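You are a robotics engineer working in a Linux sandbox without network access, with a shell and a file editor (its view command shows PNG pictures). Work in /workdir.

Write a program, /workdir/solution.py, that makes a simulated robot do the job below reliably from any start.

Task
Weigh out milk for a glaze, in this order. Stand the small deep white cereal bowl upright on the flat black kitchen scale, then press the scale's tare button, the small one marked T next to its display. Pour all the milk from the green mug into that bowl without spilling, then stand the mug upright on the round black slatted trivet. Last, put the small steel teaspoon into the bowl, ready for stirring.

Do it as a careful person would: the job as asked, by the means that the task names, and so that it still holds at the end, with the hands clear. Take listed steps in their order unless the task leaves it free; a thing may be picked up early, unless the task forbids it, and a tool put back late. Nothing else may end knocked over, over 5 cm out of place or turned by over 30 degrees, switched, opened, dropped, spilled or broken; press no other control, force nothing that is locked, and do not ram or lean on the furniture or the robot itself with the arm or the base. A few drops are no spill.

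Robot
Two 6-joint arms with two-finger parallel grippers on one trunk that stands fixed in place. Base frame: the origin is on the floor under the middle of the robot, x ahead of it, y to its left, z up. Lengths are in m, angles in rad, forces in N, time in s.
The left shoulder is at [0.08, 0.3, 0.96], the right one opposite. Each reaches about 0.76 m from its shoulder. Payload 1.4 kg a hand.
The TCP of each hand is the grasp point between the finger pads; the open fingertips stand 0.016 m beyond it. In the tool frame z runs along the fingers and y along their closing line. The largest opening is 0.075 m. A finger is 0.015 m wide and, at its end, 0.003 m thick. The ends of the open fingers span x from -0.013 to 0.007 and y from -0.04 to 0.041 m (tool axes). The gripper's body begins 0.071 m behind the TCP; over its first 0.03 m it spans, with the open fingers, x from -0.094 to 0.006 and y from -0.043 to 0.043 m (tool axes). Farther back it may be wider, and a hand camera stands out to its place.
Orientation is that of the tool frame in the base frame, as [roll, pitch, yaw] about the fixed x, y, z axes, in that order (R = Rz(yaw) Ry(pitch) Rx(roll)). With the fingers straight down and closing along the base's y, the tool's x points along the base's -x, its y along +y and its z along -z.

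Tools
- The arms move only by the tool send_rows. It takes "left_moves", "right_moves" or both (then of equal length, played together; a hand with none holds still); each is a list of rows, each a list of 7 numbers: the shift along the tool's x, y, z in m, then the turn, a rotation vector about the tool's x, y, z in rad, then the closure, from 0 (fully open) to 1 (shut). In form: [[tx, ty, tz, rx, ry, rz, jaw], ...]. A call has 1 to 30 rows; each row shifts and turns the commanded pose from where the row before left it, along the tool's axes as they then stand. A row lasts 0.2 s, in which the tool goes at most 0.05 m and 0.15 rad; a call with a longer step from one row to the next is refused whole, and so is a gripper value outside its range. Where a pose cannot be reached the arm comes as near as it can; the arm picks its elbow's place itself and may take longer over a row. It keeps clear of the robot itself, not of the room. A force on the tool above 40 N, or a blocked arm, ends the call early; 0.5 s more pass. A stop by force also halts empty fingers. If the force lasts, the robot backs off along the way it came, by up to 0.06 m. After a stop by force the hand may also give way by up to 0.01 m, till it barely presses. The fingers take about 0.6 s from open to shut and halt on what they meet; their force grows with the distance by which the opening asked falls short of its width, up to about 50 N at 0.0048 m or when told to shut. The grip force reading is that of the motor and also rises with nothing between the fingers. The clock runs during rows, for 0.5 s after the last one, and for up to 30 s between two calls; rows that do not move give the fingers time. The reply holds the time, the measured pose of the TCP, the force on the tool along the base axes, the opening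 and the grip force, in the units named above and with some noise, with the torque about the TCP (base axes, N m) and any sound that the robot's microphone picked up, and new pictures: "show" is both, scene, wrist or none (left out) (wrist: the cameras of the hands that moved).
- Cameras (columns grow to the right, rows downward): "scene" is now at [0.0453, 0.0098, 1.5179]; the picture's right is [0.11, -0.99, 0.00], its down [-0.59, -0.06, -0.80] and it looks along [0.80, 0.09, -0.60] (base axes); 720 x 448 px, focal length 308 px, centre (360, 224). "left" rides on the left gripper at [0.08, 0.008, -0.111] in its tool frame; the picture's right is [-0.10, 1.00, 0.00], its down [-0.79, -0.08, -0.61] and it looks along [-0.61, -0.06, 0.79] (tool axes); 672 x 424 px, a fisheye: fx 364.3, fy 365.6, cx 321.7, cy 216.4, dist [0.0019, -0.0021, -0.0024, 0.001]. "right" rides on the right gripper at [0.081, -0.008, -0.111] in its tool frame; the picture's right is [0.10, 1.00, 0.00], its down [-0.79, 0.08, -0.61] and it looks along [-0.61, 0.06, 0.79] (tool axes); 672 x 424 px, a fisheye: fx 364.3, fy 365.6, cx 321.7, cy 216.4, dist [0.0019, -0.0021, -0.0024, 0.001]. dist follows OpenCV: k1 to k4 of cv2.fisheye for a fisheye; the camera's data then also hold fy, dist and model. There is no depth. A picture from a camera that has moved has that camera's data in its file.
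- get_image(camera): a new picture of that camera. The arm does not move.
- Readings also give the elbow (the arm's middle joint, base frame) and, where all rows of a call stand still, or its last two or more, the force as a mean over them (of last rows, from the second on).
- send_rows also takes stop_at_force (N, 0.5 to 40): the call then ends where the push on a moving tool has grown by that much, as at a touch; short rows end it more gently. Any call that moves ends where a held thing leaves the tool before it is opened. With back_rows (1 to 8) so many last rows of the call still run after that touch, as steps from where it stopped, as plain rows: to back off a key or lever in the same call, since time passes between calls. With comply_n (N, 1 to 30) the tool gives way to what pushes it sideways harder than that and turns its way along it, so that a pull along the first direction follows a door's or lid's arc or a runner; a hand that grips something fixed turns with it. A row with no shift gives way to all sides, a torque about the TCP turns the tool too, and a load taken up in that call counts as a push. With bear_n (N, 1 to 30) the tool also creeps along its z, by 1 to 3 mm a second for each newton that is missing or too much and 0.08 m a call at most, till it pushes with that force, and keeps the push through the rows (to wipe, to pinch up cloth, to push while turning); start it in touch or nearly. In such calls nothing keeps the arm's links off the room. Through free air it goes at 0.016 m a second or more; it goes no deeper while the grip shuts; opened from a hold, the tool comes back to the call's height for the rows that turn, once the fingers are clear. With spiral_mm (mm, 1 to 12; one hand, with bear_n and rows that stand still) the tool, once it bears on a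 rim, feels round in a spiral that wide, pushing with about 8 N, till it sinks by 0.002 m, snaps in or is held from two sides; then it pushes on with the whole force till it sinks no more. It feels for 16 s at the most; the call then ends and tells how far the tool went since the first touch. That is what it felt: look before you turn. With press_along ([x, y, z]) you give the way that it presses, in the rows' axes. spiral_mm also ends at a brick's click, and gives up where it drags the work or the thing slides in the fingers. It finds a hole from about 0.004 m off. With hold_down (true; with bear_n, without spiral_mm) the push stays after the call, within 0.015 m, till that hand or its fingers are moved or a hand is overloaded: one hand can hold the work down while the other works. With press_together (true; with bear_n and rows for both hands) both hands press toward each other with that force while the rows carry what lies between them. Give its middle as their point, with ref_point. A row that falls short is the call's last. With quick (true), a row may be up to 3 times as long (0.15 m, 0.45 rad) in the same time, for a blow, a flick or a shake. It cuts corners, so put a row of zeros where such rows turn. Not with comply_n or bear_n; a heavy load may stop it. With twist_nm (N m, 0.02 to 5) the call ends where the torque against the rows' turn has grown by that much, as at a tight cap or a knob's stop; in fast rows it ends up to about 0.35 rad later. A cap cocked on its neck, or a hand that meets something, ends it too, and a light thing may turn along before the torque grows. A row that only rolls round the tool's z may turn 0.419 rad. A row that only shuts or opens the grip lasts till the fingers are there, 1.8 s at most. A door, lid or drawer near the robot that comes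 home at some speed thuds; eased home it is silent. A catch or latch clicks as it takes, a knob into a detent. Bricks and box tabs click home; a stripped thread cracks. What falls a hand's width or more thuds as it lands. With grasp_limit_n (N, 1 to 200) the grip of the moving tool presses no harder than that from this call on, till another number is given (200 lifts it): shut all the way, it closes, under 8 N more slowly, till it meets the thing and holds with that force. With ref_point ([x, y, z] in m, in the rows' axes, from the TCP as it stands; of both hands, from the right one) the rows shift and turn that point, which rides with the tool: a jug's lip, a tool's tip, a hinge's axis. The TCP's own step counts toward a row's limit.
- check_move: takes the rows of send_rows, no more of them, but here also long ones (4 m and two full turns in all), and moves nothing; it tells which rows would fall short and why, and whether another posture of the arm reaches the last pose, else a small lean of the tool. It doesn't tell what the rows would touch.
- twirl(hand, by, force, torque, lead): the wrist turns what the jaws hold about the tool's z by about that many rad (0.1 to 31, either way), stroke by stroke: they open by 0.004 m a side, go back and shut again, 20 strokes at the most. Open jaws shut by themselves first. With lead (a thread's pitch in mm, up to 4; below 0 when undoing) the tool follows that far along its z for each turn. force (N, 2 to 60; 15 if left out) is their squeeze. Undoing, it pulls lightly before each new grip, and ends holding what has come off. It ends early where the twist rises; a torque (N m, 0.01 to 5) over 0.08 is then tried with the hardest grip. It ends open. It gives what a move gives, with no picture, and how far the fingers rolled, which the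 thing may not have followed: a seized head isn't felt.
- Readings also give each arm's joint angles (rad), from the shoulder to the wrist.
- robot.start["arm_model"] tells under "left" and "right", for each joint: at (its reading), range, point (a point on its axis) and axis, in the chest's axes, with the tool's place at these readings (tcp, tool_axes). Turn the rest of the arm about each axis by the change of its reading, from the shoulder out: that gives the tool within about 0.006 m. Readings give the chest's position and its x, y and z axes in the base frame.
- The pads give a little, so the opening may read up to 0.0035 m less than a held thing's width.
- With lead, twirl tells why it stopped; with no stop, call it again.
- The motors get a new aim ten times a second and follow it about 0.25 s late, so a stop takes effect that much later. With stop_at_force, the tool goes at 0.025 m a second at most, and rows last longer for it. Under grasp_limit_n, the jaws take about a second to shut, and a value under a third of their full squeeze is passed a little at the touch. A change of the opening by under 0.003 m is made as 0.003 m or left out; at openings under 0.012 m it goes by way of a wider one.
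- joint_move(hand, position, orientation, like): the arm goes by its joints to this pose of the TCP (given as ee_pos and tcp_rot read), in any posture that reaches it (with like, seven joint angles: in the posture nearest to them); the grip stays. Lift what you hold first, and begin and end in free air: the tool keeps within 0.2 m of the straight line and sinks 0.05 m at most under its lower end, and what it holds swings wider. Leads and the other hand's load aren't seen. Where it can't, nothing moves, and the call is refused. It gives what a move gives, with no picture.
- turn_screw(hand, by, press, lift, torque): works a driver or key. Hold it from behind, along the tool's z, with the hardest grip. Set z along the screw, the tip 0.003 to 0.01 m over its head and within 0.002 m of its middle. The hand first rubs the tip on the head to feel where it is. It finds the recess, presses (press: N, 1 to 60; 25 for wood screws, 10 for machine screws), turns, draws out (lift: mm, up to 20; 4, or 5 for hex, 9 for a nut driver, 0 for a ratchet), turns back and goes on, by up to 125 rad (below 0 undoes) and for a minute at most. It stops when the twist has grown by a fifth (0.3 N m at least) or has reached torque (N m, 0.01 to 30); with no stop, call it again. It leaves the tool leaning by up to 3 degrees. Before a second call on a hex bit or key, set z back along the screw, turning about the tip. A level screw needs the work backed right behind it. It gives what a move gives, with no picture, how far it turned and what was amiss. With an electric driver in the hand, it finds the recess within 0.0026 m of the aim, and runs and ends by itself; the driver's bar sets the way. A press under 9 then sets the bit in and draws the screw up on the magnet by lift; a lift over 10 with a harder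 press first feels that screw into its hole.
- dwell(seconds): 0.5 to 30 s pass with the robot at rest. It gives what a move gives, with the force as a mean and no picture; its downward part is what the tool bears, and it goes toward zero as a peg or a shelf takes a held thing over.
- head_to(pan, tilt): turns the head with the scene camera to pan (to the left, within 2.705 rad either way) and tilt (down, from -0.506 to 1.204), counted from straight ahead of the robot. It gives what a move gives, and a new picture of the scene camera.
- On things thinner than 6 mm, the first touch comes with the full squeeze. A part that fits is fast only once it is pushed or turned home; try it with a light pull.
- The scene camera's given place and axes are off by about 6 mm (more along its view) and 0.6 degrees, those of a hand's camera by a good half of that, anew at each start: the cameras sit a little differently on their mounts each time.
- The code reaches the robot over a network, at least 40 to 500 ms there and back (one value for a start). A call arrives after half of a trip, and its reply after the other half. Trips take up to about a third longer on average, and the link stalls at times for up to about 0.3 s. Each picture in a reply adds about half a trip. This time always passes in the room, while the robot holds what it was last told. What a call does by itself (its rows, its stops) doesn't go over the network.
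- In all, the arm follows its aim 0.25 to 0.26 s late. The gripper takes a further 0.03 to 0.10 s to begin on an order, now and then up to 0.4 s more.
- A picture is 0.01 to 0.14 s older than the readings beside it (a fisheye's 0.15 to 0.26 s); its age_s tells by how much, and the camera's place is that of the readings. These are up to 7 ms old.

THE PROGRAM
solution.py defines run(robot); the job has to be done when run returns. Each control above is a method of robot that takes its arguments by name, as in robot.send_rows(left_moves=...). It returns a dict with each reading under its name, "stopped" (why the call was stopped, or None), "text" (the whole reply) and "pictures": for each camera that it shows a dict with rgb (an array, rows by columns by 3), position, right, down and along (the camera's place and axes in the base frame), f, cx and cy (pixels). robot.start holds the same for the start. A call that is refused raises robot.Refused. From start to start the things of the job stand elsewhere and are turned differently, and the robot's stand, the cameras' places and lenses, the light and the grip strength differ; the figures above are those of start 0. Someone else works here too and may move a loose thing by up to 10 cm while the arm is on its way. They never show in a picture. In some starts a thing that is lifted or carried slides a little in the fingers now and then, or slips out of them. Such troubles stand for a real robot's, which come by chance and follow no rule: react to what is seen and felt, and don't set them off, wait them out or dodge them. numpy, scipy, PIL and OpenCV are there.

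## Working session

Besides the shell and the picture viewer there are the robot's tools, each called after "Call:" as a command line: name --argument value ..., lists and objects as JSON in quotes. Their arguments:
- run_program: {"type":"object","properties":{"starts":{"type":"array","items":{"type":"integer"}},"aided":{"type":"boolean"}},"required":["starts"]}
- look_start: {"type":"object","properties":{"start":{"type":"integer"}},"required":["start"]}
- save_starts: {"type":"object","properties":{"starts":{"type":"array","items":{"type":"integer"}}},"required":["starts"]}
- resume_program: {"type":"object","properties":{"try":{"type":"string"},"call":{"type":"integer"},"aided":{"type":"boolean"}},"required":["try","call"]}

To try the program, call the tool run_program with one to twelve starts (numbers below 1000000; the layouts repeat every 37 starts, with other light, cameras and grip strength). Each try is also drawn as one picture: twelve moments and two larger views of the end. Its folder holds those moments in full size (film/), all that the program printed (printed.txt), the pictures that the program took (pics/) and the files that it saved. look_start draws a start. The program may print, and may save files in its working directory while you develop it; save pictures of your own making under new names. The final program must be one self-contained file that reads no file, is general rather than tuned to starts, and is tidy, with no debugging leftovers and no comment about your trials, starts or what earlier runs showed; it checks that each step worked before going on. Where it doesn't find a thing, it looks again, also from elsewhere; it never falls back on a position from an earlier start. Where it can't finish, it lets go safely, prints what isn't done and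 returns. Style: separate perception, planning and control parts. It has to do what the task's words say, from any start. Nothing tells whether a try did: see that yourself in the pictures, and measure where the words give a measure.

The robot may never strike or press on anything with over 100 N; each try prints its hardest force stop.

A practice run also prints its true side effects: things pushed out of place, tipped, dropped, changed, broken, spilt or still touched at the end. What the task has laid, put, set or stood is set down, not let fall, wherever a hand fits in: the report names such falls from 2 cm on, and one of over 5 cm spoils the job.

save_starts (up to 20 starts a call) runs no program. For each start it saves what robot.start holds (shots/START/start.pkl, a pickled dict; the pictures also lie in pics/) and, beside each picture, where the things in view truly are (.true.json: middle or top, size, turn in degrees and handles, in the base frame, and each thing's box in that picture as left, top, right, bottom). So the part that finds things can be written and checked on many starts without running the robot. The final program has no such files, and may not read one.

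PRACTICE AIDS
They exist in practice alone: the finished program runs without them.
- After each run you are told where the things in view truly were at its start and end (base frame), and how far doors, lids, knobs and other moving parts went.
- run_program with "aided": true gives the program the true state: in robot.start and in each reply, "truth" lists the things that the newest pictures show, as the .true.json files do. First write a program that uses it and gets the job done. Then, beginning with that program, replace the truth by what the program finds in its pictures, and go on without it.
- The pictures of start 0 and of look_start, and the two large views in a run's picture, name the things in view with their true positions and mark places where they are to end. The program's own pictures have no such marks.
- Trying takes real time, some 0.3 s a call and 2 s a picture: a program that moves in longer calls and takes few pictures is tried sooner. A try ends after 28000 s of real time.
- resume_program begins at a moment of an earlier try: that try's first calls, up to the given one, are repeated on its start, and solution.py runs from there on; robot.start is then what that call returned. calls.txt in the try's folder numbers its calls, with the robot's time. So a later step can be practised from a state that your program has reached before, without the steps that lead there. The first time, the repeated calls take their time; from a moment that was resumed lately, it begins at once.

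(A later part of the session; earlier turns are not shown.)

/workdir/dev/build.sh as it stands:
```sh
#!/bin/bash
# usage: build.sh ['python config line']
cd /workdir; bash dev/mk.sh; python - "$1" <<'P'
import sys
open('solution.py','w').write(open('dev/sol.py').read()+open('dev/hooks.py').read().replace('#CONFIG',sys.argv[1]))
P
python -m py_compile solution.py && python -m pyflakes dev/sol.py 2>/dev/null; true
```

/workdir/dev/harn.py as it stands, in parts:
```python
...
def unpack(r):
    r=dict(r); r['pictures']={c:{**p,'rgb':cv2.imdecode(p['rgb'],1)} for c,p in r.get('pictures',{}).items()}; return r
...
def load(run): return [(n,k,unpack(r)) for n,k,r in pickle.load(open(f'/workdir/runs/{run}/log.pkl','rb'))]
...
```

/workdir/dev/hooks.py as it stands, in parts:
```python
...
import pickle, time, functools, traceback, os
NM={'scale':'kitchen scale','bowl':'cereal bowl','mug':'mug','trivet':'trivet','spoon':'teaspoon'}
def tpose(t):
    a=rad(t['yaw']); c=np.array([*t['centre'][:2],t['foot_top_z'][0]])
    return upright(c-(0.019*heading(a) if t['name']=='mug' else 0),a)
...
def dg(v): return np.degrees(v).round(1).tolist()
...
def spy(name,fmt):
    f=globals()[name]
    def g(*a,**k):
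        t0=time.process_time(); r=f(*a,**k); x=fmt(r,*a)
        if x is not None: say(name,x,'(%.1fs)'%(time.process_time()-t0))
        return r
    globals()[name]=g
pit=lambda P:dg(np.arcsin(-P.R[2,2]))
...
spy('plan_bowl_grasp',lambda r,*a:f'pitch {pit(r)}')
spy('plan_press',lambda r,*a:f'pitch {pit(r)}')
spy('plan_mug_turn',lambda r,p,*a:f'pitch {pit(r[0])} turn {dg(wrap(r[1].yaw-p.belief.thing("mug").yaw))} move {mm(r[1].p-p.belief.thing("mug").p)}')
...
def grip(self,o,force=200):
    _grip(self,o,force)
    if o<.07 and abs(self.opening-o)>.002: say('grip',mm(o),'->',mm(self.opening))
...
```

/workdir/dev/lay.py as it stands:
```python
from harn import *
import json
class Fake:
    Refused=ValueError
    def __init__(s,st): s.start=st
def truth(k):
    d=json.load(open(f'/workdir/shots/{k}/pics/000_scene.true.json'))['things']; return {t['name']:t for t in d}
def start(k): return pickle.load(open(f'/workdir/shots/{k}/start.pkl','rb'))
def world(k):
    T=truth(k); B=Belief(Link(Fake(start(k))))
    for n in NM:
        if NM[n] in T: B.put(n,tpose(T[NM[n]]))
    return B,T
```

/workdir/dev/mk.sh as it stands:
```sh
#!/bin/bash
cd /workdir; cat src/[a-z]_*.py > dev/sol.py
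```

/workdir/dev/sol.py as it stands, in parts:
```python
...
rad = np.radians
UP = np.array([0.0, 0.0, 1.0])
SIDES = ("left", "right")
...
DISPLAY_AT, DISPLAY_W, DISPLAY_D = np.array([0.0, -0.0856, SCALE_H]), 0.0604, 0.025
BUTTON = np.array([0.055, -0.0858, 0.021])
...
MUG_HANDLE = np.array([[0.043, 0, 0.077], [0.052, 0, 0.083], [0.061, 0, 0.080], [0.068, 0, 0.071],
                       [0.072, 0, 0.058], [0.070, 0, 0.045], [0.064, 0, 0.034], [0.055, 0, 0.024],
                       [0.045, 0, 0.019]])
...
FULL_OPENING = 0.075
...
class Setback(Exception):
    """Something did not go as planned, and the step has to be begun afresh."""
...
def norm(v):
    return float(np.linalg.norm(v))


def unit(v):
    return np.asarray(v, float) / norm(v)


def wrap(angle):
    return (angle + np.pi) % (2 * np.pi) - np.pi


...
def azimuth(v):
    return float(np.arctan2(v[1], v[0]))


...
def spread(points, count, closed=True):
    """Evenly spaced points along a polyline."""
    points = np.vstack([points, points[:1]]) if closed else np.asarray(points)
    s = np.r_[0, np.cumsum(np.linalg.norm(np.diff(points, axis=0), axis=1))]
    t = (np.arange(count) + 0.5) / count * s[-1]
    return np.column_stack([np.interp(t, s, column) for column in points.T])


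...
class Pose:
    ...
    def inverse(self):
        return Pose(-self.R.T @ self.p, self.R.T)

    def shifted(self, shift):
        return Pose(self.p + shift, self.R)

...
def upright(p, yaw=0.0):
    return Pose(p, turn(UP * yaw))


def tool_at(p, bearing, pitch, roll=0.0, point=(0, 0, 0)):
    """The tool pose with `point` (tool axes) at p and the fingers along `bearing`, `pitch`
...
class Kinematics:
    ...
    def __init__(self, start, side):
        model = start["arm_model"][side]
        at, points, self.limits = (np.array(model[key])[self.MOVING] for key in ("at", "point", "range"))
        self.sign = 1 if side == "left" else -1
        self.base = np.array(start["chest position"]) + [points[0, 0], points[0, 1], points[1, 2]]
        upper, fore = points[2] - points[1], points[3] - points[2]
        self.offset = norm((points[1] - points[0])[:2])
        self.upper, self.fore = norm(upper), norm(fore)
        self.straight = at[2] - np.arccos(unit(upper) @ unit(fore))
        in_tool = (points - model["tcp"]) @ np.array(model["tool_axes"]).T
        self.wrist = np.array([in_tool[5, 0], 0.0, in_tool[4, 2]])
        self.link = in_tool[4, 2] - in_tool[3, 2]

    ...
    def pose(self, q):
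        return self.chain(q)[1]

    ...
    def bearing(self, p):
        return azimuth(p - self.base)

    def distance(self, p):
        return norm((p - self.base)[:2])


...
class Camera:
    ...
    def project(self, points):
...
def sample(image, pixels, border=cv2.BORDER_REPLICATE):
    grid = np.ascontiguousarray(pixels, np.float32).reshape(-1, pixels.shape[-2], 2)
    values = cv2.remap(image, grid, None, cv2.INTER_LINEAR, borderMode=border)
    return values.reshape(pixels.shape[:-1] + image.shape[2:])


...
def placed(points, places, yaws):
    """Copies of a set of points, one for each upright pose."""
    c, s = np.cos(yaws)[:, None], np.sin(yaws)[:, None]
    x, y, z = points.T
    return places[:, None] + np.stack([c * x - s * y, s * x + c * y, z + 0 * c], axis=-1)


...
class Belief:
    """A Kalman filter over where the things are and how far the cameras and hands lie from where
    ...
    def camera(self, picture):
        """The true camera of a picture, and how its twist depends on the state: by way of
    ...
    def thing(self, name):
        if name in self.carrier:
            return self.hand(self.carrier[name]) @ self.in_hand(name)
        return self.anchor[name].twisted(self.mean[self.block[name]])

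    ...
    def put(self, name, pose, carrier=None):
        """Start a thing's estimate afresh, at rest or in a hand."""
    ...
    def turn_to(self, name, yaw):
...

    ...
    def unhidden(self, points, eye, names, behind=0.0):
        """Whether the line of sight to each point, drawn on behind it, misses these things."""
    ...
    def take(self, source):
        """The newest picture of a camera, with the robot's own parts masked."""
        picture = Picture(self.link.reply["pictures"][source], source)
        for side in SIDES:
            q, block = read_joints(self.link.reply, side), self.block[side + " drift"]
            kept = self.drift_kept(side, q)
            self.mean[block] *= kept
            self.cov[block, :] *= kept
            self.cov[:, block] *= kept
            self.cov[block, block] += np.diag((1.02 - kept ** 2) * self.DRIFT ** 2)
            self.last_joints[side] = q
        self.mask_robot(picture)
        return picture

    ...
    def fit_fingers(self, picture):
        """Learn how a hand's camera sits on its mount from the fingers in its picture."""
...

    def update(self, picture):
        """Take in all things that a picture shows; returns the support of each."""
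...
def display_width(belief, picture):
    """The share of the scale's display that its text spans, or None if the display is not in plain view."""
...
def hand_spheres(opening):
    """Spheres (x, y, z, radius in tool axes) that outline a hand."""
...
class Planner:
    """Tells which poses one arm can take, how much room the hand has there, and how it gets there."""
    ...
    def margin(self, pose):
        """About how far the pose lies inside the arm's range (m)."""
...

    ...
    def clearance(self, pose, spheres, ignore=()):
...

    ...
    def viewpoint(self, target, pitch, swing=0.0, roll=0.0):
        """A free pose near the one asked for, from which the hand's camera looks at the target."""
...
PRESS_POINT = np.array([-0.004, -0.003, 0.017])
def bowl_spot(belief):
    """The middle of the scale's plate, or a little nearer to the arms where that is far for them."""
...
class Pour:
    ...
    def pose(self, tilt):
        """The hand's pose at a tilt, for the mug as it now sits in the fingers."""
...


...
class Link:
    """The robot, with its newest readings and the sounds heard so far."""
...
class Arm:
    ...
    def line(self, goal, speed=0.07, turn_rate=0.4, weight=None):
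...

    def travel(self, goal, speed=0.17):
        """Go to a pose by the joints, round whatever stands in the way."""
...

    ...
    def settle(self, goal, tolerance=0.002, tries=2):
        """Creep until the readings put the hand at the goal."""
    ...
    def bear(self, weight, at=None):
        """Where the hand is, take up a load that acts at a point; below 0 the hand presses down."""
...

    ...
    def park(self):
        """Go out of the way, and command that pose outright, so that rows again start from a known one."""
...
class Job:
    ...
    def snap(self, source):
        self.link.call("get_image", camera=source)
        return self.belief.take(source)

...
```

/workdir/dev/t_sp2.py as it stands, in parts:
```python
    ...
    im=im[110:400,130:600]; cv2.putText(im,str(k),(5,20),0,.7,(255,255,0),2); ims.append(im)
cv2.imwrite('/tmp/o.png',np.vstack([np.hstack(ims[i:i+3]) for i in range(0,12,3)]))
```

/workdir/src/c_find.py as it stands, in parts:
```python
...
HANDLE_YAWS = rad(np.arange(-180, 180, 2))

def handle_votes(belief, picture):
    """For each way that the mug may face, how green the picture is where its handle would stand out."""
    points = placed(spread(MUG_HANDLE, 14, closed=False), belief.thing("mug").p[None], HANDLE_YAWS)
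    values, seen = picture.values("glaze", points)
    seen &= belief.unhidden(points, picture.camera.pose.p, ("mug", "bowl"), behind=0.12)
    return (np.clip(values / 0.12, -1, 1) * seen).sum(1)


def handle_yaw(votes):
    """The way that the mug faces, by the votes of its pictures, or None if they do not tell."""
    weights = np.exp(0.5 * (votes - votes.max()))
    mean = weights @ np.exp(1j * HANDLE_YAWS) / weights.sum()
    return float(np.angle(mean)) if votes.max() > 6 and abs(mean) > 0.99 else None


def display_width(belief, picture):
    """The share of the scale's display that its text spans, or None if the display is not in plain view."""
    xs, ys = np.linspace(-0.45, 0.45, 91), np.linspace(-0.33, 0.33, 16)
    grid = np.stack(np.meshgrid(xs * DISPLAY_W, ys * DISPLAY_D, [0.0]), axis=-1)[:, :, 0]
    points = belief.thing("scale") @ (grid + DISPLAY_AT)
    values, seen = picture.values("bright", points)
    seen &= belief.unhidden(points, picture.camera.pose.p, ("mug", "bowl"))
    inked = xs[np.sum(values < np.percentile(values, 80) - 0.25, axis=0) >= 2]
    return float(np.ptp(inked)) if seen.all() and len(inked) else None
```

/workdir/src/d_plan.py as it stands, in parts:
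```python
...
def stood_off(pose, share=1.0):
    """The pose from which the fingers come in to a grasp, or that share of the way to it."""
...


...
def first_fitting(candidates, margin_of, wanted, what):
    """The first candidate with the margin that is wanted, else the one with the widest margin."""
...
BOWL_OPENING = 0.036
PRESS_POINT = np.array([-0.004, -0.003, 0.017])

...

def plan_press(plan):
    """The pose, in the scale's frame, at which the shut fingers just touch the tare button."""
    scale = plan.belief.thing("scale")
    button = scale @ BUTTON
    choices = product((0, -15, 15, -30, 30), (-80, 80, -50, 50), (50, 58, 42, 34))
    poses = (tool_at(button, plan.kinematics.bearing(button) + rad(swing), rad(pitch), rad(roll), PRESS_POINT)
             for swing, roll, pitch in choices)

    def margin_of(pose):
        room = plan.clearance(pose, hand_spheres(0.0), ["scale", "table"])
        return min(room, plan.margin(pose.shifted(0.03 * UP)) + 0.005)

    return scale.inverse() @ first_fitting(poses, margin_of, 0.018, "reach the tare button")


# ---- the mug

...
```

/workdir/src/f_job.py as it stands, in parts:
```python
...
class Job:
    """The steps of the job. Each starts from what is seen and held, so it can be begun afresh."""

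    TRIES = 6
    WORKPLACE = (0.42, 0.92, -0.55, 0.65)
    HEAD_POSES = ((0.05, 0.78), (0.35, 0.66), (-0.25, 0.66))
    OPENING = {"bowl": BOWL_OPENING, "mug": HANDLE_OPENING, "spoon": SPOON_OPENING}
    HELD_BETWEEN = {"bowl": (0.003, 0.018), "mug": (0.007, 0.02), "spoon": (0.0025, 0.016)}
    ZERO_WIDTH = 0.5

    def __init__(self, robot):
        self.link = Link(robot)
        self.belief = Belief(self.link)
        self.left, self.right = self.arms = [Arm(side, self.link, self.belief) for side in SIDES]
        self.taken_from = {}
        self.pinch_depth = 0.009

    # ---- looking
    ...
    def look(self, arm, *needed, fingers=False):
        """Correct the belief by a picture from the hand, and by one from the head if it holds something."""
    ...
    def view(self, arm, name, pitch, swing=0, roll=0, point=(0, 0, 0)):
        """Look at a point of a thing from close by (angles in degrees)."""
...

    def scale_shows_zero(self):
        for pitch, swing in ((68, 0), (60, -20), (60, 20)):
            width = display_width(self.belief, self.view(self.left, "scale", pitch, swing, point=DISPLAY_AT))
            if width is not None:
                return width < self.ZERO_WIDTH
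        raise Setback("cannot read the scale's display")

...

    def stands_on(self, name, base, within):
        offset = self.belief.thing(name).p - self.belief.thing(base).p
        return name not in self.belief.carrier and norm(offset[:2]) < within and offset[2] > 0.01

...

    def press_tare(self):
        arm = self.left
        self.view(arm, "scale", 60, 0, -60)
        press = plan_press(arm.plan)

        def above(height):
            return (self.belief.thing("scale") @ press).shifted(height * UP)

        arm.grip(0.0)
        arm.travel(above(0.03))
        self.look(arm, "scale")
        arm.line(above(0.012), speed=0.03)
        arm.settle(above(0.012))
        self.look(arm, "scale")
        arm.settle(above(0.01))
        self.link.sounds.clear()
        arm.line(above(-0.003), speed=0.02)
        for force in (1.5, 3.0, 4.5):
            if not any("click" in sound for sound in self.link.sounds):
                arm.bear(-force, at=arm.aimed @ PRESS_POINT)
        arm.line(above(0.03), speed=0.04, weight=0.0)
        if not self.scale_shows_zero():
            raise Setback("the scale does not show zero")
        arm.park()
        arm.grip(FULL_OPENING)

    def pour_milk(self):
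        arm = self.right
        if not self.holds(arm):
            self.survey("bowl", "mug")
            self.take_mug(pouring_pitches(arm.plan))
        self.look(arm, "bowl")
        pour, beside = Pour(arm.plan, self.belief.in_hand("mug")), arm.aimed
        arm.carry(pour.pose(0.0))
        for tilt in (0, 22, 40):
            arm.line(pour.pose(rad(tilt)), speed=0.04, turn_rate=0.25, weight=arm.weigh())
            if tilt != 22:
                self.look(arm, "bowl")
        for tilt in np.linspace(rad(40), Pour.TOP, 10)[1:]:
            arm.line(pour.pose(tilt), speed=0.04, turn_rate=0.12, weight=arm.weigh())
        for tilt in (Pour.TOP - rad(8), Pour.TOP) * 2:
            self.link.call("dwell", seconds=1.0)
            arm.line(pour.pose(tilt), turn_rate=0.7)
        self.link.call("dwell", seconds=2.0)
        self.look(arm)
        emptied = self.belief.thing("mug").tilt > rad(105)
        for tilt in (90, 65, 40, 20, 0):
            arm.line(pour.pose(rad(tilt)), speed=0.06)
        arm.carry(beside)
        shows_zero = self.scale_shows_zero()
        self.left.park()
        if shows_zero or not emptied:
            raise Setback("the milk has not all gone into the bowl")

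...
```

```bash
cd /workdir/dev; cat > t_view.py <<'E'
from lay import *
for k in range(37):
    B,T=world(k); L,R=Planner('left',B),Planner('right',B); spot=bowl_spot(B); B.put('bowl',upright(spot)); o=[k]
    m=B.thing('mug').p+.04*UP; b=R.kinematics.bearing(m); o+=[round(R.kinematics.distance(m),2)]
    for pitch,sw,ro in ((45,30,-75),(45,-30,75)):
        P=R.viewpoint(m,rad(pitch),rad(sw),rad(ro)); e=P@[.081,0,-.111]; d=m-e
        o+=[(int(dg(wrap(azimuth(d)-b))),int(dg(np.arcsin(-d[2]/norm(d)))),int(1000*norm(d)))]
    button=B.thing('scale')@BUTTON
    for pl in (L,R):
      o+=['|']
      for pitch in (45,50,55,60):
        best=max((min(pl.clearance(p,hand_spheres(0.),['scale','table']),pl.margin(p.shifted(.03*UP))+.005),sw,ro) for sw in range(-45,46,15) for ro in (-80,-50,-25,25,50,80) for p in [tool_at(button,pl.kinematics.bearing(button)+rad(sw),rad(pitch),rad(ro),PRESS_POINT)])
        o+=['%d(%d,%d)'%(best[0]*1000,*best[1:])]
    print(*o)
E
OMP_NUM_THREADS=1 python t_view.py
```

```text
0 0.64 (52, 38, 263) (-52, 38, 263) | 31(30,-80) 28(30,-80) 23(30,-80) 17(30,-80) | 13(-15,80) -3(15,-80) -22(15,-80) -43(15,-80)
1 0.58 (52, 38, 263) (-52, 38, 263) | 41(0,80) 37(0,80) 32(0,80) 21(30,-80) | 21(0,-25) 14(-30,80) 6(-30,80) -4(15,-80)
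2 0.75 (48, 23, 263) (-48, 23, 263) | 49(15,80) 40(0,80) 31(-15,80) 17(15,-80) | 61(15,-80) 58(15,-80) 43(15,-80) 22(15,-80)
3 0.7 (52, 38, 263) (-52, 38, 263) | 52(30,80) 49(30,80) 39(15,80) 35(15,80) | 61(0,-80) 57(15,-80) 52(0,-80) 46(0,-80)
4 0.71 (50, 30, 263) (-50, 30, 263) | 44(15,80) 40(0,80) 31(-15,80) 16(15,-80) | 55(0,80) 52(0,80) 45(15,-80) 24(15,-80)
5 0.75 (50, 30, 263) (-50, 30, 263) | 30(0,50) 31(15,80) 29(15,80) 21(0,80) | 29(0,80) 27(-15,80) 11(15,-80) -10(15,-80)
6 0.68 (52, 38, 263) (-52, 38, 263) | 25(30,80) 21(30,80) 14(15,80) 9(15,80) | 17(15,-80) 1(15,-80) -19(15,-80) -41(15,-80)
7 0.66 (52, 38, 263) (-52, 38, 263) | 30(30,80) 27(30,80) 19(15,80) 14(15,80) | 31(-15,80) 17(-15,80) 1(15,-80) -19(15,-80)
8 0.7 (50, 30, 263) (-50, 30, 263) | 37(30,80) 32(15,80) 27(30,-80) 21(30,-80) | 42(15,-80) 27(15,-80) 6(15,-80) -14(15,-80)
9 0.72 (50, 30, 263) (-50, 30, 263) | 34(30,80) 31(30,80) 23(15,80) 18(15,80) | 41(0,-80) 26(15,-80) 5(15,-80) -15(15,-80)
10 0.71 (50, 30, 263) (-50, 30, 263) | 53(30,80) 50(30,80) 41(15,80) 37(15,80) | 62(0,-80) 58(0,-80) 51(15,-80) 30(15,-80)
11 0.72 (50, 30, 263) (-50, 30, 263) | 26(30,-80) 22(30,-80) 16(30,80) 11(30,80) | 15(15,-80) -4(15,-80) -25(15,-80) -47(15,-80)
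12 0.61 (52, 38, 263) (-52, 38, 263) | 36(0,80) 32(0,80) 17(30,-80) 1(15,-80) | 52(0,-80) 48(0,-80) 42(0,-80) 31(-15,80)
13 0.51 (52, 38, 263) (-52, 38, 263) | 38(-15,80) 34(-15,80) 31(-15,80) 17(15,-80) | 16(-30,-50) 17(-15,-25) 4(-30,50) 12(0,-80)
14 0.68 (52, 38, 263) (-52, 38, 263) | 34(30,80) 30(30,80) 25(30,80) 18(30,-80) | 38(0,-80) 23(15,-80) 2(15,-80) -18(15,-80)
15 0.67 (52, 38, 263) (-52, 38, 263) | 53(30,80) 51(30,80) 45(15,80) 39(15,80) | 50(15,-80) 34(15,-80) 13(15,-80) -8(15,-80)
16 0.69 (52, 38, 263) (-52, 38, 263) | 34(30,80) 31(30,-80) 28(30,-80) 22(30,-80) | 36(15,-80) 21(15,-80) 0(15,-80) -21(15,-80)
17 0.63 (52, 38, 263) (-52, 38, 263) | 27(30,-80) 23(30,-80) 16(30,-80) 11(30,-80) | 0(0,-80) -10(15,-80) -31(15,-80) -53(15,-80)
18 0.71 (50, 30, 263) (-50, 30, 263) | 19(15,80) 16(15,80) 6(0,80) 0(30,-80) | 32(15,-80) 12(15,-80) -8(15,-80) -30(15,-80)
19 0.77 (48, 23, 263) (-48, 23, 263) | 35(30,80) 31(30,80) 24(15,80) 19(15,80) | 42(0,-80) 27(15,-80) 6(15,-80) -15(15,-80)
20 0.73 (50, 30, 263) (-50, 30, 263) | 25(30,80) 21(30,80) 16(30,80) 9(15,80) | 30(15,-80) 13(15,-80) -7(15,-80) -29(15,-80)
21 0.7 (52, 38, 263) (-52, 38, 263) | 30(30,-80) 26(30,-80) 21(30,-80) 15(30,-80) | 22(15,-80) 2(15,-80) -18(15,-80) -40(15,-80)
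22 0.61 (52, 38, 263) (-52, 38, 263) | 52(30,80) 45(15,80) 40(15,80) 32(0,80) | 60(0,-80) 57(0,-80) 52(0,-80) 46(0,-80)
23 0.65 (52, 38, 263) (-52, 38, 263) | 38(30,80) 32(15,80) 27(15,80) 19(0,80) | 38(0,-80) 25(-15,80) 10(15,-80) -11(15,-80)
24 0.58 (52, 38, 263) (-52, 38, 263) | 40(0,80) 36(0,80) 23(30,-80) 7(15,-80) | 39(0,-25) 34(-15,-80) 29(-30,80) 24(0,-80)
25 0.57 (52, 38, 263) (-52, 38, 263) | 30(-15,80) 30(30,-80) 27(30,-80) 21(30,-80) | 16(-15,-50) 10(-15,-80) 4(15,-80) -7(15,-80)
26 0.74 (50, 30, 263) (-50, 30, 263) | 53(30,80) 49(30,80) 41(15,80) 35(15,80) | 62(0,-80) 58(0,-80) 44(15,-80) 22(15,-80)
27 0.71 (50, 30, 263) (-50, 30, 263) | 48(30,80) 49(30,80) 43(30,80) 36(15,80) | 52(-15,80) 40(15,-80) 18(15,-80) -2(15,-80)
28 0.53 (52, 38, 263) (-52, 38, 263) | 26(-15,80) 22(-15,80) 19(-15,80) 7(30,-80) | 6(-30,25) 2(-30,50) 4(0,-80) -8(15,-80)
29 0.72 (50, 30, 263) (-50, 30, 263) | 24(30,80) 21(30,80) 13(15,80) 8(15,80) | 24(15,-80) 4(15,-80) -17(15,-80) -38(15,-80)
30 0.75 (50, 30, 263) (-50, 30, 263) | 23(30,80) 17(15,80) 12(15,80) 4(0,80) | 8(15,-80) -11(15,-80) -32(15,-80) -54(15,-80)
31 0.67 (52, 38, 263) (-52, 38, 263) | 53(30,80) 50(30,80) 43(30,80) 37(15,80) | 62(0,-80) 58(0,-80) 51(15,-80) 34(15,-80)
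32 0.6 (52, 38, 263) (-52, 38, 263) | 15(0,80) 11(0,80) 6(0,80) 3(0,80) | -4(-30,80) -3(15,-80) -22(15,-80) -44(15,-80)
33 0.63 (52, 38, 263) (-52, 38, 263) | 30(30,-80) 27(15,80) 18(30,-80) 12(30,-80) | 24(-30,80) 19(0,-80) 5(15,-80) -16(15,-80)
34 0.76 (48, 23, 263) (-48, 23, 263) | 33(30,-80) 29(15,80) 20(30,-80) 15(30,-80) | 43(0,-80) 28(15,-80) 7(15,-80) -13(15,-80)
35 0.66 (52, 38, 263) (-52, 38, 263) | 33(30,-80) 31(30,-80) 25(30,-80) 18(30,-80) | 16(-15,80) 1(15,-80) -19(15,-80) -41(15,-80)
36 0.75 (50, 30, 263) (-50, 30, 263) | 8(-15,80) -6(15,-80) -27(15,-80) -49(15,-80) | 44(15,-80) 40(15,-80) 24(15,-80) 2(15,-80)
```

```bash
cd /workdir/dev; cat > pics.py <<'E'
from lay import *
import glob,os
def allpics(runs=None):
    for d in sorted(glob.glob('/workdir/runs/*/log.pkl')):
        run=d.split('/')[-2]
        if runs and not any(run.startswith(r) for r in runs): continue
        L=pickle.load(open(d,'rb')); reply={}; T={}
        if 'arm_model' not in L[0][2]: reply['arm_model']=start(0)['arm_model']
        for i,(n,k,r) in enumerate(L):
            reply.update(r); T.update({t['name']:t for t in r.get('truth') or []})
            if n in('get_image','head_to'):
                reply['pictures']=unpack(r)['pictures']
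                for src in reply['pictures']: yield run,i,src,dict(reply),dict(T)
def fitted(src,reply,T):
    B=Belief(Link(Fake(reply)))
    for n in NM:
        t=T.get(NM[n])
        if t and min(abs(t['foot_top_z'][0]-z) for z in(.88,.898))<.002: B.put(n,tpose(t)); b=B.block[n]; B.cov[b,b]*=1e-3
    pic=B.take(src)
    if src!='scene': B.fit_fingers(pic)
    return B,pic,B.update(pic)
E
cat > t_disp.py <<'E'
from pics import *
import sys
ims=[]
for run,i,src,reply,T in allpics(sys.argv[1:]):
    if src=='scene' or 'kitchen scale' not in T: continue
    B,pic,s=fitted(src,reply,T)
    if not (s.get('scale') or 0)>.6: continue
    w=display_width(B,pic)
    if w is None: continue
    xs,ys=np.linspace(-.55,.55,150),np.linspace(.55,-.55,62); grid=np.stack(np.meshgrid(xs*DISPLAY_W,ys*DISPLAY_D,[0.]),-1)[:,:,0]
    P=B.thing('scale')@(grid+DISPLAY_AT); im=sample(reply['pictures'][src]['rgb'],pic.camera.project(P))[...,::-1]
    e=B.thing('scale').inverse()@pic.camera.pose.p-DISPLAY_AT
    im=np.vstack([im,np.zeros((16,150,3),np.uint8)]); cv2.putText(im,f'{run[:3]}.{i} {w:.2f} {norm(e)*100:.0f} {np.degrees(np.arcsin(e[2]/norm(e))):.0f}',(1,74),0,.4,(255,255,255),1); ims.append(im)
ims+=[ims[0]*0]*(-len(ims)%9); cv2.imwrite('/tmp/o.png',np.vstack([np.hstack(ims[i:i+9]) for i in range(0,len(ims),9)]))
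E
OMP_NUM_THREADS=1 python t_disp.py 006 007 008 009 010 011 012 013 014
```

```text
(no output)
```

View /tmp/o.png

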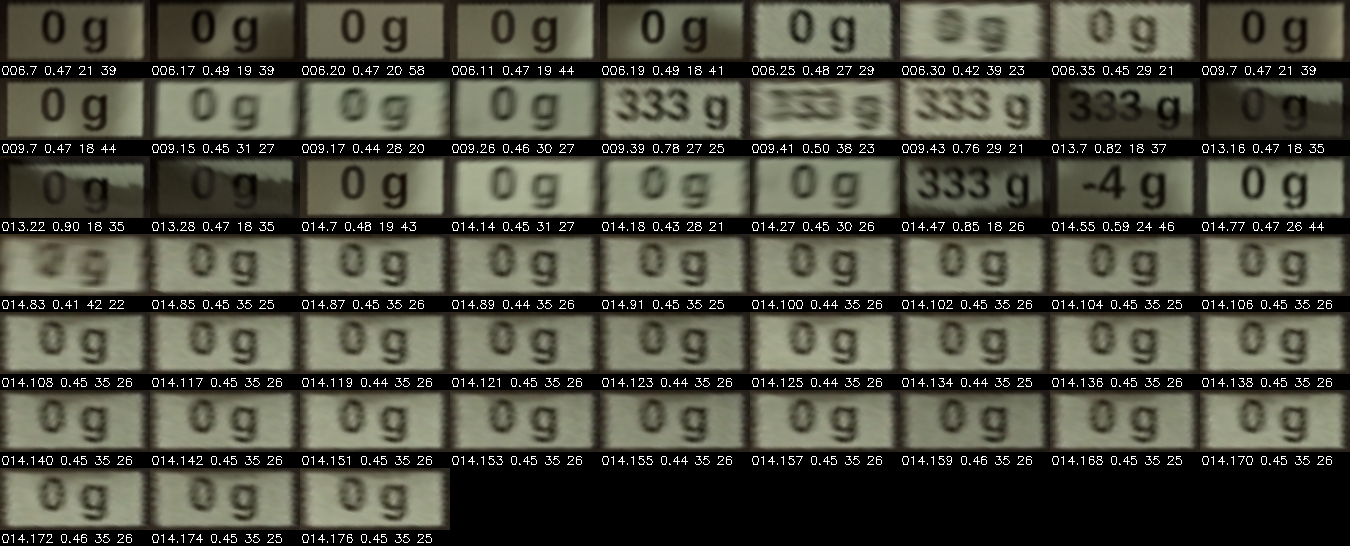

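```bash
cd /workdir; python - <<'E'
p='src/c_find.py'; s=open(p).read()
a=s.index('def handle_votes')
s=s[:a]+'''def handle_votes(belief, picture):
    """For each way that the mug may face, how well the picture shows a handle there: as green
    where it would stand out from the mug, and as a lighter band where it would lie before it."""
    mug, eye = belief.thing("mug"), picture.camera.pose.p
    points = placed(spread(MUG_HANDLE, 14, closed=False), mug.p[None], HANDLE_YAWS)
    glaze, seen = picture.values("glaze", points)
    stands_out = seen & belief.unhidden(points, eye, ("mug", "bowl"), behind=0.12)
    before = seen & ~stands_out & belief.unhidden(points, eye, ("mug", "bowl")) & (points[..., 2] > mug.p[2] + 0.05)
    aside = 0.011 * unit(np.cross(UP, mug.p - eye))
    left, middle, right = (picture.values("bright", points + k * aside)[0] for k in (-1, 0, 1))
    band = np.clip((middle - np.maximum(left, right)) / 0.1, -0.3, 1) * (glaze > 0)
    return (np.clip(glaze / 0.12, -1, 1) * stands_out + (band - 0.2) * before).sum(1)


def handle_yaw(votes):
    """The way that the mug faces, by the votes of its pictures, or None if they do not tell."""
    weights = np.exp(0.5 * (votes - votes.max()))
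    mean = weights @ np.exp(1j * HANDLE_YAWS) / weights.sum()
    return float(np.angle(mean)) if votes.max() > -2 and abs(mean) > 0.99 else None


def display_width(belief, picture):
    """The share of the scale's display that its text spans, or None if the display is not in plain view."""
    xs, ys = np.linspace(-0.45, 0.45, 91), np.linspace(-0.33, 0.33, 16)
    grid = np.stack(np.meshgrid(xs * DISPLAY_W, ys * DISPLAY_D, [0.0]), axis=-1)[:, :, 0]
    points = belief.thing("scale") @ (grid + DISPLAY_AT)
    values, seen = picture.values("bright", points)
    seen &= belief.unhidden(points, picture.camera.pose.p, ("mug", "bowl"))
    strokes = cv2.morphologyEx(values, cv2.MORPH_BLACKHAT, np.ones((1, 17), np.uint8))
    ink = np.sort(strokes, axis=0)[-2]
    return float(np.ptp(xs[ink > 0.45 * ink.max()])) if seen.all() and ink.max() > 0.12 else None
'''
open(p,'w').write(s)

p='src/d_plan.py'; s=open(p).read()
a=s.index('def plan_press'); b=s.index('# ---- the mug')
s=s[:a]+'''def plan_press(plans):
    """The side of the arm that is to press the tare button, and the pose, in the scale's frame, at
    which its shut fingers just touch it."""
    scale = plans[0].belief.thing("scale")
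    button = scale @ BUTTON
    choices = product((54, 50, 46), plans, (0, 15, -15, 30, -30), (-80, 80))
    presses = ((plan, tool_at(button, plan.kinematics.bearing(button) + rad(swing), rad(pitch), rad(roll), FINGERTIP))
               for pitch, plan, swing, roll in choices)

    def margin_of(press):
        plan, pose = press
        room = plan.clearance(pose, hand_spheres(0.0), ["scale", "table"])
        return min(room, plan.margin(pose.shifted(0.015 * UP)) + 0.005)

    plan, pose = first_fitting(presses, margin_of, 0.016, "reach the tare button")
    return plan.side, scale.inverse() @ pose


'''+s[b:]
s=s.replace("PRESS_POINT = np.array([-0.004, -0.003, 0.017])","FINGERTIP = np.array([0.0, 0.0, 0.0175])")
open(p,'w').write(s)

p='src/f_job.py'; s=open(p).read()
a=s.index('    def scale_shows_zero'); b=s.index('    def stands_on')
s=s[:a]+'''    def scale_shows_zero(self, arm):
        """Read the display with a free hand's camera, and take that hand away again."""
        for pitch, swing, roll in ((68, 0, 0), (50, -15, 60), (50, 15, -60)):
            width = display_width(self.belief, self.view(arm, "scale", pitch, swing, roll, DISPLAY_AT))
            if width is not None:
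                arm.park()
                return width < self.ZERO_WIDTH
        raise Setback("cannot read the scale's display")

    def find_handle(self, arm):
        """Look at the mug from several sides until it is plain where its handle points."""
        votes = 0
        for count, outlook in enumerate(((45, 30, -75), (45, -30, 75), (55, 0, 0), (35, 50, -75), (35, -50, 75))):
            votes = votes + handle_votes(self.belief, self.view(arm, "mug", *outlook, point=(0, 0, 0.04)))
            if count and handle_yaw(votes) is not None:
                return self.belief.turn_to("mug", handle_yaw(votes))
        raise Setback("cannot see the mug's handle")

'''+s[b:]
a=s.index('    def press_tare'); b=s.index('    def pour_milk')
s=s[:a]+'''    def press_tare(self):
        side, press = plan_press([arm.plan for arm in self.arms])
        arm = self.arms[SIDES.index(side)]

        def above(height):
            return (self.belief.thing("scale") @ press).shifted(height * UP)

        self.view(arm, "scale", 55, 0, -60, DISPLAY_AT)
        arm.grip(0.0)
        arm.travel(stood_off(above(0.01), 0.7))
        self.look(arm, "scale")
        arm.line(above(0.012), speed=0.03)
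        arm.settle(above(0.012))
        self.look(arm, "scale")
        arm.settle(above(0.01))
        self.link.sounds.clear()
        arm.line(above(-0.003), speed=0.02)
        for force in (1.5, 3.0, 4.5):
            if not any("click" in sound for sound in self.link.sounds):
                arm.bear(-force, at=arm.aimed @ FINGERTIP)
        arm.line(stood_off(above(0.003)), speed=0.03, weight=0.0)
        if not self.scale_shows_zero(arm):
            raise Setback("the scale does not show zero")
        arm.grip(FULL_OPENING)

'''+s[b:]
s=s.replace('''        shows_zero = self.scale_shows_zero()
        self.left.park()
        if shows_zero or not emptied:''','''        if self.scale_shows_zero(self.left) or not emptied:''')
s=s.replace("ZERO_WIDTH = 0.5\n","ZERO_WIDTH = 0.535\n")
open(p,'w').write(s)
p='dev/hooks.py'; s=open(p).read()
s=s.replace("spy('plan_press',lambda r,*a:f'pitch {pit(r)}')","spy('plan_press',lambda r,*a:f'{r[0]} pitch {pit(r[1])}')")
open(p,'w').write(s)
E
dev/build.sh; cd dev; OMP_NUM_THREADS=1 python t_disp.py 006 009 013 014; cat > t_hand.py <<'E'
from pics import *
import sys
for run,i,src,reply,T in allpics(sys.argv[1:]):
    if 'mug' not in T: continue
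    B,pic,s=fitted(src,reply,T)
    if not (s.get('mug') or 0)>.5: continue
    m=B.thing('mug'); v=handle_votes(B,pic); e=m.inverse()@pic.camera.pose.p
    y=handle_yaw(v); near=np.abs(wrap(HANDLE_YAWS-m.yaw))<rad(12)
    print(run[:3],i,src,'eye az %4.0f d %3.0f'%(dg(azimuth(e)),norm(e)*100),'true %.1f other %.1f at %.0f'%(v[near].max(),v[~near].max(),dg(wrap(HANDLE_YAWS[~near][np.argmax(v[~near])]-m.yaw))),'->',y and dg(wrap(y-m.yaw)))
E
OMP_NUM_THREADS=1 python t_hand.py 006 007 008 009 010 011 012 013 014 | awk 'NR%2' | head -90
```

```text
006 5 scene eye az  158 d  92 true 0.0 other 0.0 at -46 -> None
006 29 right eye az -140 d  28 true 0.0 other 0.0 at 12 -> None
006 36 right eye az  175 d  26 true 0.0 other 0.0 at -50 -> None
006 11 left eye az  -72 d  32 true 14.0 other 14.0 at 12 -> None
006 25 right eye az  -15 d  26 true 1.2 other 0.6 at -24 -> None
006 35 right eye az   -4 d  26 true 5.8 other 0.0 at 130 -> None
007 9 right eye az -142 d  28 true 0.0 other 0.0 at 12 -> None
007 15 right eye az -174 d  20 true 0.0 other 0.0 at -42 -> None
007 18 scene eye az  158 d  92 true 0.0 other 0.0 at -130 -> None
007 29 scene eye az  158 d  91 true 0.0 other 0.0 at -129 -> None
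007 35 scene eye az  158 d  88 true 0.0 other 0.0 at -110 -> None
008 13 right eye az -157 d  15 true 0.0 other 0.0 at -30 -> None
008 16 scene eye az  157 d  92 true 0.0 other 0.0 at -65 -> None
008 19 scene eye az  159 d  90 true 0.0 other 0.0 at -60 -> None
008 35 scene eye az  161 d  93 true 0.0 other 0.0 at -53 -> None
009 7 left eye az  117 d  45 true 7.7 other 0.0 at -104 -> None
009 20 scene eye az  158 d  92 true 0.0 other 0.0 at -46 -> None
009 28 scene eye az  158 d  92 true 0.0 other 0.0 at -46 -> None
009 36 scene eye az  158 d  92 true 0.0 other 0.0 at -46 -> None
009 7 left eye az  -72 d  32 true 14.0 other 11.8 at 14 -> None
009 18 scene eye az  -24 d  88 true -0.2 other 0.2 at -30 -> None
009 25 scene eye az  -24 d  88 true -0.2 other 0.0 at -28 -> None
009 28 scene eye az  -24 d  88 true -0.3 other 0.3 at -28 -> None
009 36 scene eye az  -24 d  88 true -0.3 other 0.2 at -30 -> None
009 39 right eye az  -14 d  26 true 2.5 other 1.5 at -22 -> None
009 43 right eye az   -4 d  26 true 6.0 other 0.0 at 130 -> None
010 6 right eye az    1 d  21 true 2.6 other 0.6 at -22 -> None
011 6 right eye az  174 d  18 true 0.0 other 2.1 at 172 -> None
011 18 scene eye az  161 d  92 true 0.0 other 0.0 at -135 -> None
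011 21 right eye az -160 d  23 true 0.0 other 0.0 at -25 -> None
011 27 right eye az -158 d  17 true 0.0 other 2.6 at -165 -> None
011 33 scene eye az  164 d  92 true 0.0 other 0.0 at -168 -> None
011 41 scene eye az  170 d  92 true 0.0 other 0.0 at -174 -> None
011 44 right eye az -174 d  20 true 0.0 other 0.0 at -178 -> None
011 58 scene eye az  165 d  92 true 0.0 other 0.0 at -169 -> None
011 61 right eye az -171 d  19 true 0.0 other 0.0 at -39 -> None
011 66 right eye az -151 d  17 true 0.0 other 2.2 at -159 -> None
011 72 scene eye az  169 d  92 true 0.0 other 0.0 at -117 -> None
011 81 right eye az -180 d  16 true 0.0 other 0.0 at -51 -> None
011 98 scene eye az  142 d  92 true 0.0 other 0.0 at -85 -> None
012 6 right eye az  174 d  18 true 0.0 other 1.8 at 172 -> None
012 18 scene eye az  134 d  90 true 1.2 other 0.0 at -149 -> None
012 21 right eye az  172 d  21 true 0.0 other 0.0 at -55 -> None
012 28 right eye az  177 d  18 true 0.0 other 3.3 at 169 -> None
012 34 scene eye az  139 d  91 true 5.0 other 0.0 at 159 -> None
012 40 scene eye az  136 d  91 true 3.3 other 0.0 at 155 -> None
012 43 right eye az  154 d  20 true 0.0 other 0.0 at -73 -> None
012 54 scene eye az  113 d  89 true 4.9 other 0.0 at -174 -> None
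012 59 scene eye az  113 d  89 true 5.6 other 0.0 at 126 -> None
012 62 right eye az  155 d  20 true 0.0 other 0.0 at -72 -> None
012 66 scene eye az  114 d  89 true 4.7 other 0.0 at -175 -> None
012 76 right eye az  152 d  20 true 0.0 other 0.0 at -76 -> None
012 80 right eye az  128 d  17 true 7.9 other 2.2 at 124 -> None
012 90 scene eye az   86 d  88 true 7.7 other 0.0 at 154 -> None
012 93 right eye az  125 d  21 true 10.0 other 2.3 at 96 -> None
013 10 left eye az  -43 d  22 true 1.5 other 3.0 at 84 -> None
013 16 left eye az  -43 d  23 true 0.5 other 1.6 at -40 -> None
013 22 left eye az  -43 d  23 true 0.5 other 1.2 at -38 -> None
013 28 left eye az  -43 d  23 true 0.5 other 1.7 at -40 -> None
014 5 scene eye az  -24 d  88 true -0.4 other 0.0 at 136 -> None
014 14 left eye az  -94 d  47 true 9.0 other 0.7 at -12 -> None
014 28 scene eye az  -24 d  88 true -0.4 other 0.0 at 136 -> None
014 40 scene eye az  -24 d  88 true -0.4 other 0.0 at 136 -> None
014 50 left eye az  -43 d  23 true 0.5 other 1.0 at 14 -> None
014 61 scene eye az  -24 d  88 true -0.4 other 0.0 at 136 -> None
014 72 left eye az  -47 d  25 true 0.0 other 0.7 at -22 -> None
014 81 scene eye az  -24 d  88 true -0.4 other 0.0 at 136 -> None
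014 85 right eye az    5 d  29 true 6.1 other 0.0 at 140 -> None
014 89 right eye az    5 d  29 true 6.0 other 0.0 at 140 -> None
014 97 scene eye az  -24 d  88 true -0.4 other 0.0 at 136 -> None
014 100 right eye az    5 d  29 true 5.9 other 0.0 at 140 -> None
014 104 right eye az    5 d  28 true 6.1 other 0.0 at 140 -> None
014 108 right eye az    5 d  28 true 6.2 other 0.0 at 140 -> None
014 115 scene eye az  -24 d  88 true -0.4 other 0.0 at 136 -> None
014 119 right eye az    5 d  29 true 6.4 other 0.0 at 140 -> None
014 123 right eye az    5 d  29 true 6.4 other 0.0 at 140 -> None
014 131 scene eye az  -24 d  88 true -0.4 other 0.0 at 136 -> None
014 134 right eye az    5 d  29 true 6.3 other 0.0 at 140 -> None
014 138 right eye az    5 d  28 true 6.3 other 0.0 at 140 -> None
014 142 right eye az    5 d  28 true 5.9 other 0.0 at 140 -> None
014 149 scene eye az  -24 d  88 true -0.4 other 0.0 at 136 -> None
014 153 right eye az    5 d  28 true 6.3 other 0.0 at 140 -> None
014 157 right eye az    5 d  28 true 6.1 other 0.0 at 140 -> None
014 165 scene eye az  -24 d  88 true -0.5 other 0.0 at 136 -> None
014 168 right eye az    6 d  28 true 6.1 other 0.0 at 140 -> None
014 172 right eye az    5 d  28 true 6.4 other 0.0 at 140 -> None
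014 176 right eye az    5 d  28 true 6.1 other 0.0 at 140 -> None
```

View /tmp/o.png

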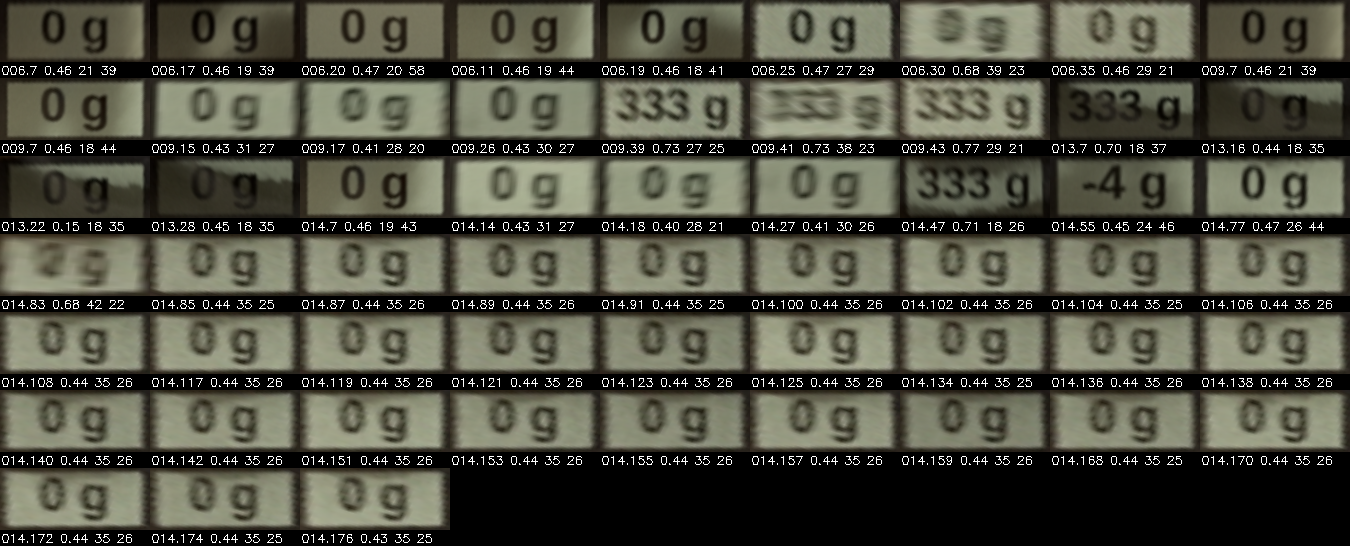

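```bash
cd /workdir; python - <<'E'
p='src/c_find.py'; s=open(p).read()
s=s.replace('''    return float(np.ptp(xs[ink > 0.45 * ink.max()])) if seen.all() and ink.max() > 0.12 else None
''','''    width = float(np.ptp(xs[ink >= 0.35 * ink.max()]))
    return width if seen.all() and ink.max() > 0.12 and width > 0.38 else None
''')
open(p,'w').write(s)
E
dev/build.sh "Job.TRIES=3"; cat > dev/pr.sh <<'E'
#!/bin/bash
# compact view of a run's prints
f=$(ls -d /workdir/runs/$1*)/printed.txt
sed -E "s/ (trivet|spoon) \[[^]]*\]( -?[0-9.]+)?//g; s/'//g" $f | cut -c1-${2:-190}
E
chmod +x dev/pr.sh
```

```text
(no output)
```

Call:
run_program --starts '[7]' --aided true

```text
start 7: the program ran to its end; ended at 277 s after 180 calls; force stops 0; side effects: none; picture: runs/015_start7/film.png
truly, at the start (base frame, m): cereal bowl middle [0.685, 0.355, 0.914], turned 6.0 degrees; kitchen scale middle [0.68, 0.135, 0.889], turned -90.0 degrees; kitchen scale tare button middle [0.594, 0.08, 0.899], slid to -0.0 (shut 0.0, open 0.002); mug middle [0.641, -0.026, 0.927], turned -158.0 degrees; trivet middle [0.714, -0.228, 0.889], turned -180.0 degrees; teaspoon middle [0.523, 0.307, 0.887], turned -115.0 degrees
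truly, at the end (base frame, m): cereal bowl middle [0.665, 0.125, 0.932], turned -17.0 degrees; kitchen scale middle [0.68, 0.135, 0.889], turned -90.0 degrees; kitchen scale tare button middle [0.594, 0.08, 0.899], slid to -0.0 (shut 0.0, open 0.002); mug middle [0.693, -0.228, 0.945], turned -177.0 degrees; trivet middle [0.714, -0.228, 0.889], turned -180.0 degrees; teaspoon middle [0.619, 0.306, 0.887], turned -109.0 degrees
truly, parts that move: kitchen scale tare button slides from 0 (shut) to 2 (open) mm: -0 at the start, -0 to 1.4 on the way, -0 at the end; cutlery drawer slides from 0 (shut) to 400 (open) mm: 0 at the start, 0 to 0 on the way, 0 at the end
poon_grasp pitch 63.3 (0.1s)
[151   230]  left {'scale': 1.0} hand [0.1, 0.8, -0.1] 0.1 | scale [-5.6, 6.2] 0.4 bowl [-4.5, 5.9] mug [-5.3, 10.2] -3.2 trivet [-8.2, 10.3] spoon [-7.6, 12.6] -0.5
[151   230]  locate spoon True [612.5, 313.5, 880.0] -107.0 0.29 | scale [-5.6, 6.2] 0.4 bowl [-4.5, 5.9] mug [-5.3, 10.2] -3.2 trivet [-8.2, 10.3] spoon [-7.5, 7.5] 1.0
[151   230]  plan_spoon_grasp pitch 59.1 (0.1s)
[157   239]  lift left spoon 0.0
Setback: the spoon is not in the fingers.
[158   240] recover
[159   241]  withdraw left
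[163   249]  survey
[164   250]   scene {'scale': 0.73, 'trivet': 1.0, 'bowl': 0.94, 'mug': 0.6} | scale [-5.6, 6.2] 0.4 bowl [-4.5, 5.8] mug [-5.3, 10.2] -3.2 trivet [-8.3, 10.3] spoon [-7.5, 6.5] 0.0
[164   250] ===== lay_spoon
[164   250] take_spoon
[164   250]  survey spoon bowl
[165   251]   scene {'scale': 0.72, 'trivet': 1.0, 'bowl': 0.95, 'mug': 0.62} | scale [-5.6, 6.1] 0.4 bowl [-4.4, 5.8] mug [-5.4, 10.2] -3.2 trivet [-8.4, 10.2] spoon [-7.5, 6.5] 0.0
[165   251]   locate spoon False  | 
[165   251]   locate spoon False  | 
[166   253]   scene {'scale': 0.76, 'trivet': 0.92, 'bowl': 0.92, 'mug': 0.67} | scale [-5.3, 5.3] 0.4 bowl [-4.1, 5.0] mug [-5.4, 9.5] -3.2 trivet [-8.4, 9.5] spoon [-7.5, 6.5] 0.0
[166   253]   locate spoon False  | 
[166   253]   locate spoon False  | 
[167   255]   scene {'scale': 0.72, 'trivet': 1.0, 'bowl': 0.94, 'mug': 0.6} | scale [-5.3, 5.7] 0.4 bowl [-4.2, 5.4] mug [-5.0, 9.8] -3.2 trivet [-8.1, 9.9] spoon [-7.5, 6.5] 0.0
[167   255]   locate spoon True [614.2, 316.7, 880.0] -110.0 0.20 | scale [-5.3, 5.7] 0.4 bowl [-4.2, 5.4] mug [-5.0, 9.8] -3.2 trivet [-8.1, 9.9] spoon [-5.8, 9.7] -3.0
[167   255]  plan_spoon_grasp pitch 63.3 (0.1s)
[169   259]  left {} hand [0.0, 0.0, 0.0] 0.0 | scale [-5.3, 5.7] 0.4 bowl [-4.2, 5.4] mug [-5.0, 9.8] -3.2 trivet [-8.1, 9.9] spoon [-5.8, 9.7] -3.0
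[169   259]  locate spoon True [610.5, 311.1, 880.0] -109.0 0.30 | scale [-5.3, 5.7] 0.4 bowl [-4.2, 5.4] mug [-5.0, 9.8] -3.2 trivet [-8.1, 9.9] spoon [-9.5, 4.1] -2.0
[169   259]  plan_spoon_grasp pitch 59.1 (0.1s)
[173   266]  lift left spoon 0.0
Setback: the spoon is not in the fingers.
[174   267] give_up
[174   267] recover
[175   268]  withdraw left
[179   276]  survey
[180   277]   scene {'scale': 0.73, 'trivet': 1.0, 'bowl': 0.94, 'mug': 0.6} | scale [-5.3, 5.6] 0.4 bowl [-4.1, 5.3] mug [-5.0, 9.8] -3.2 trivet [-8.1, 9.8] spoon [-8.5, 5.1] 0.0
Not done: put the teaspoon into the bowl.
[180   277] cpu 11
```

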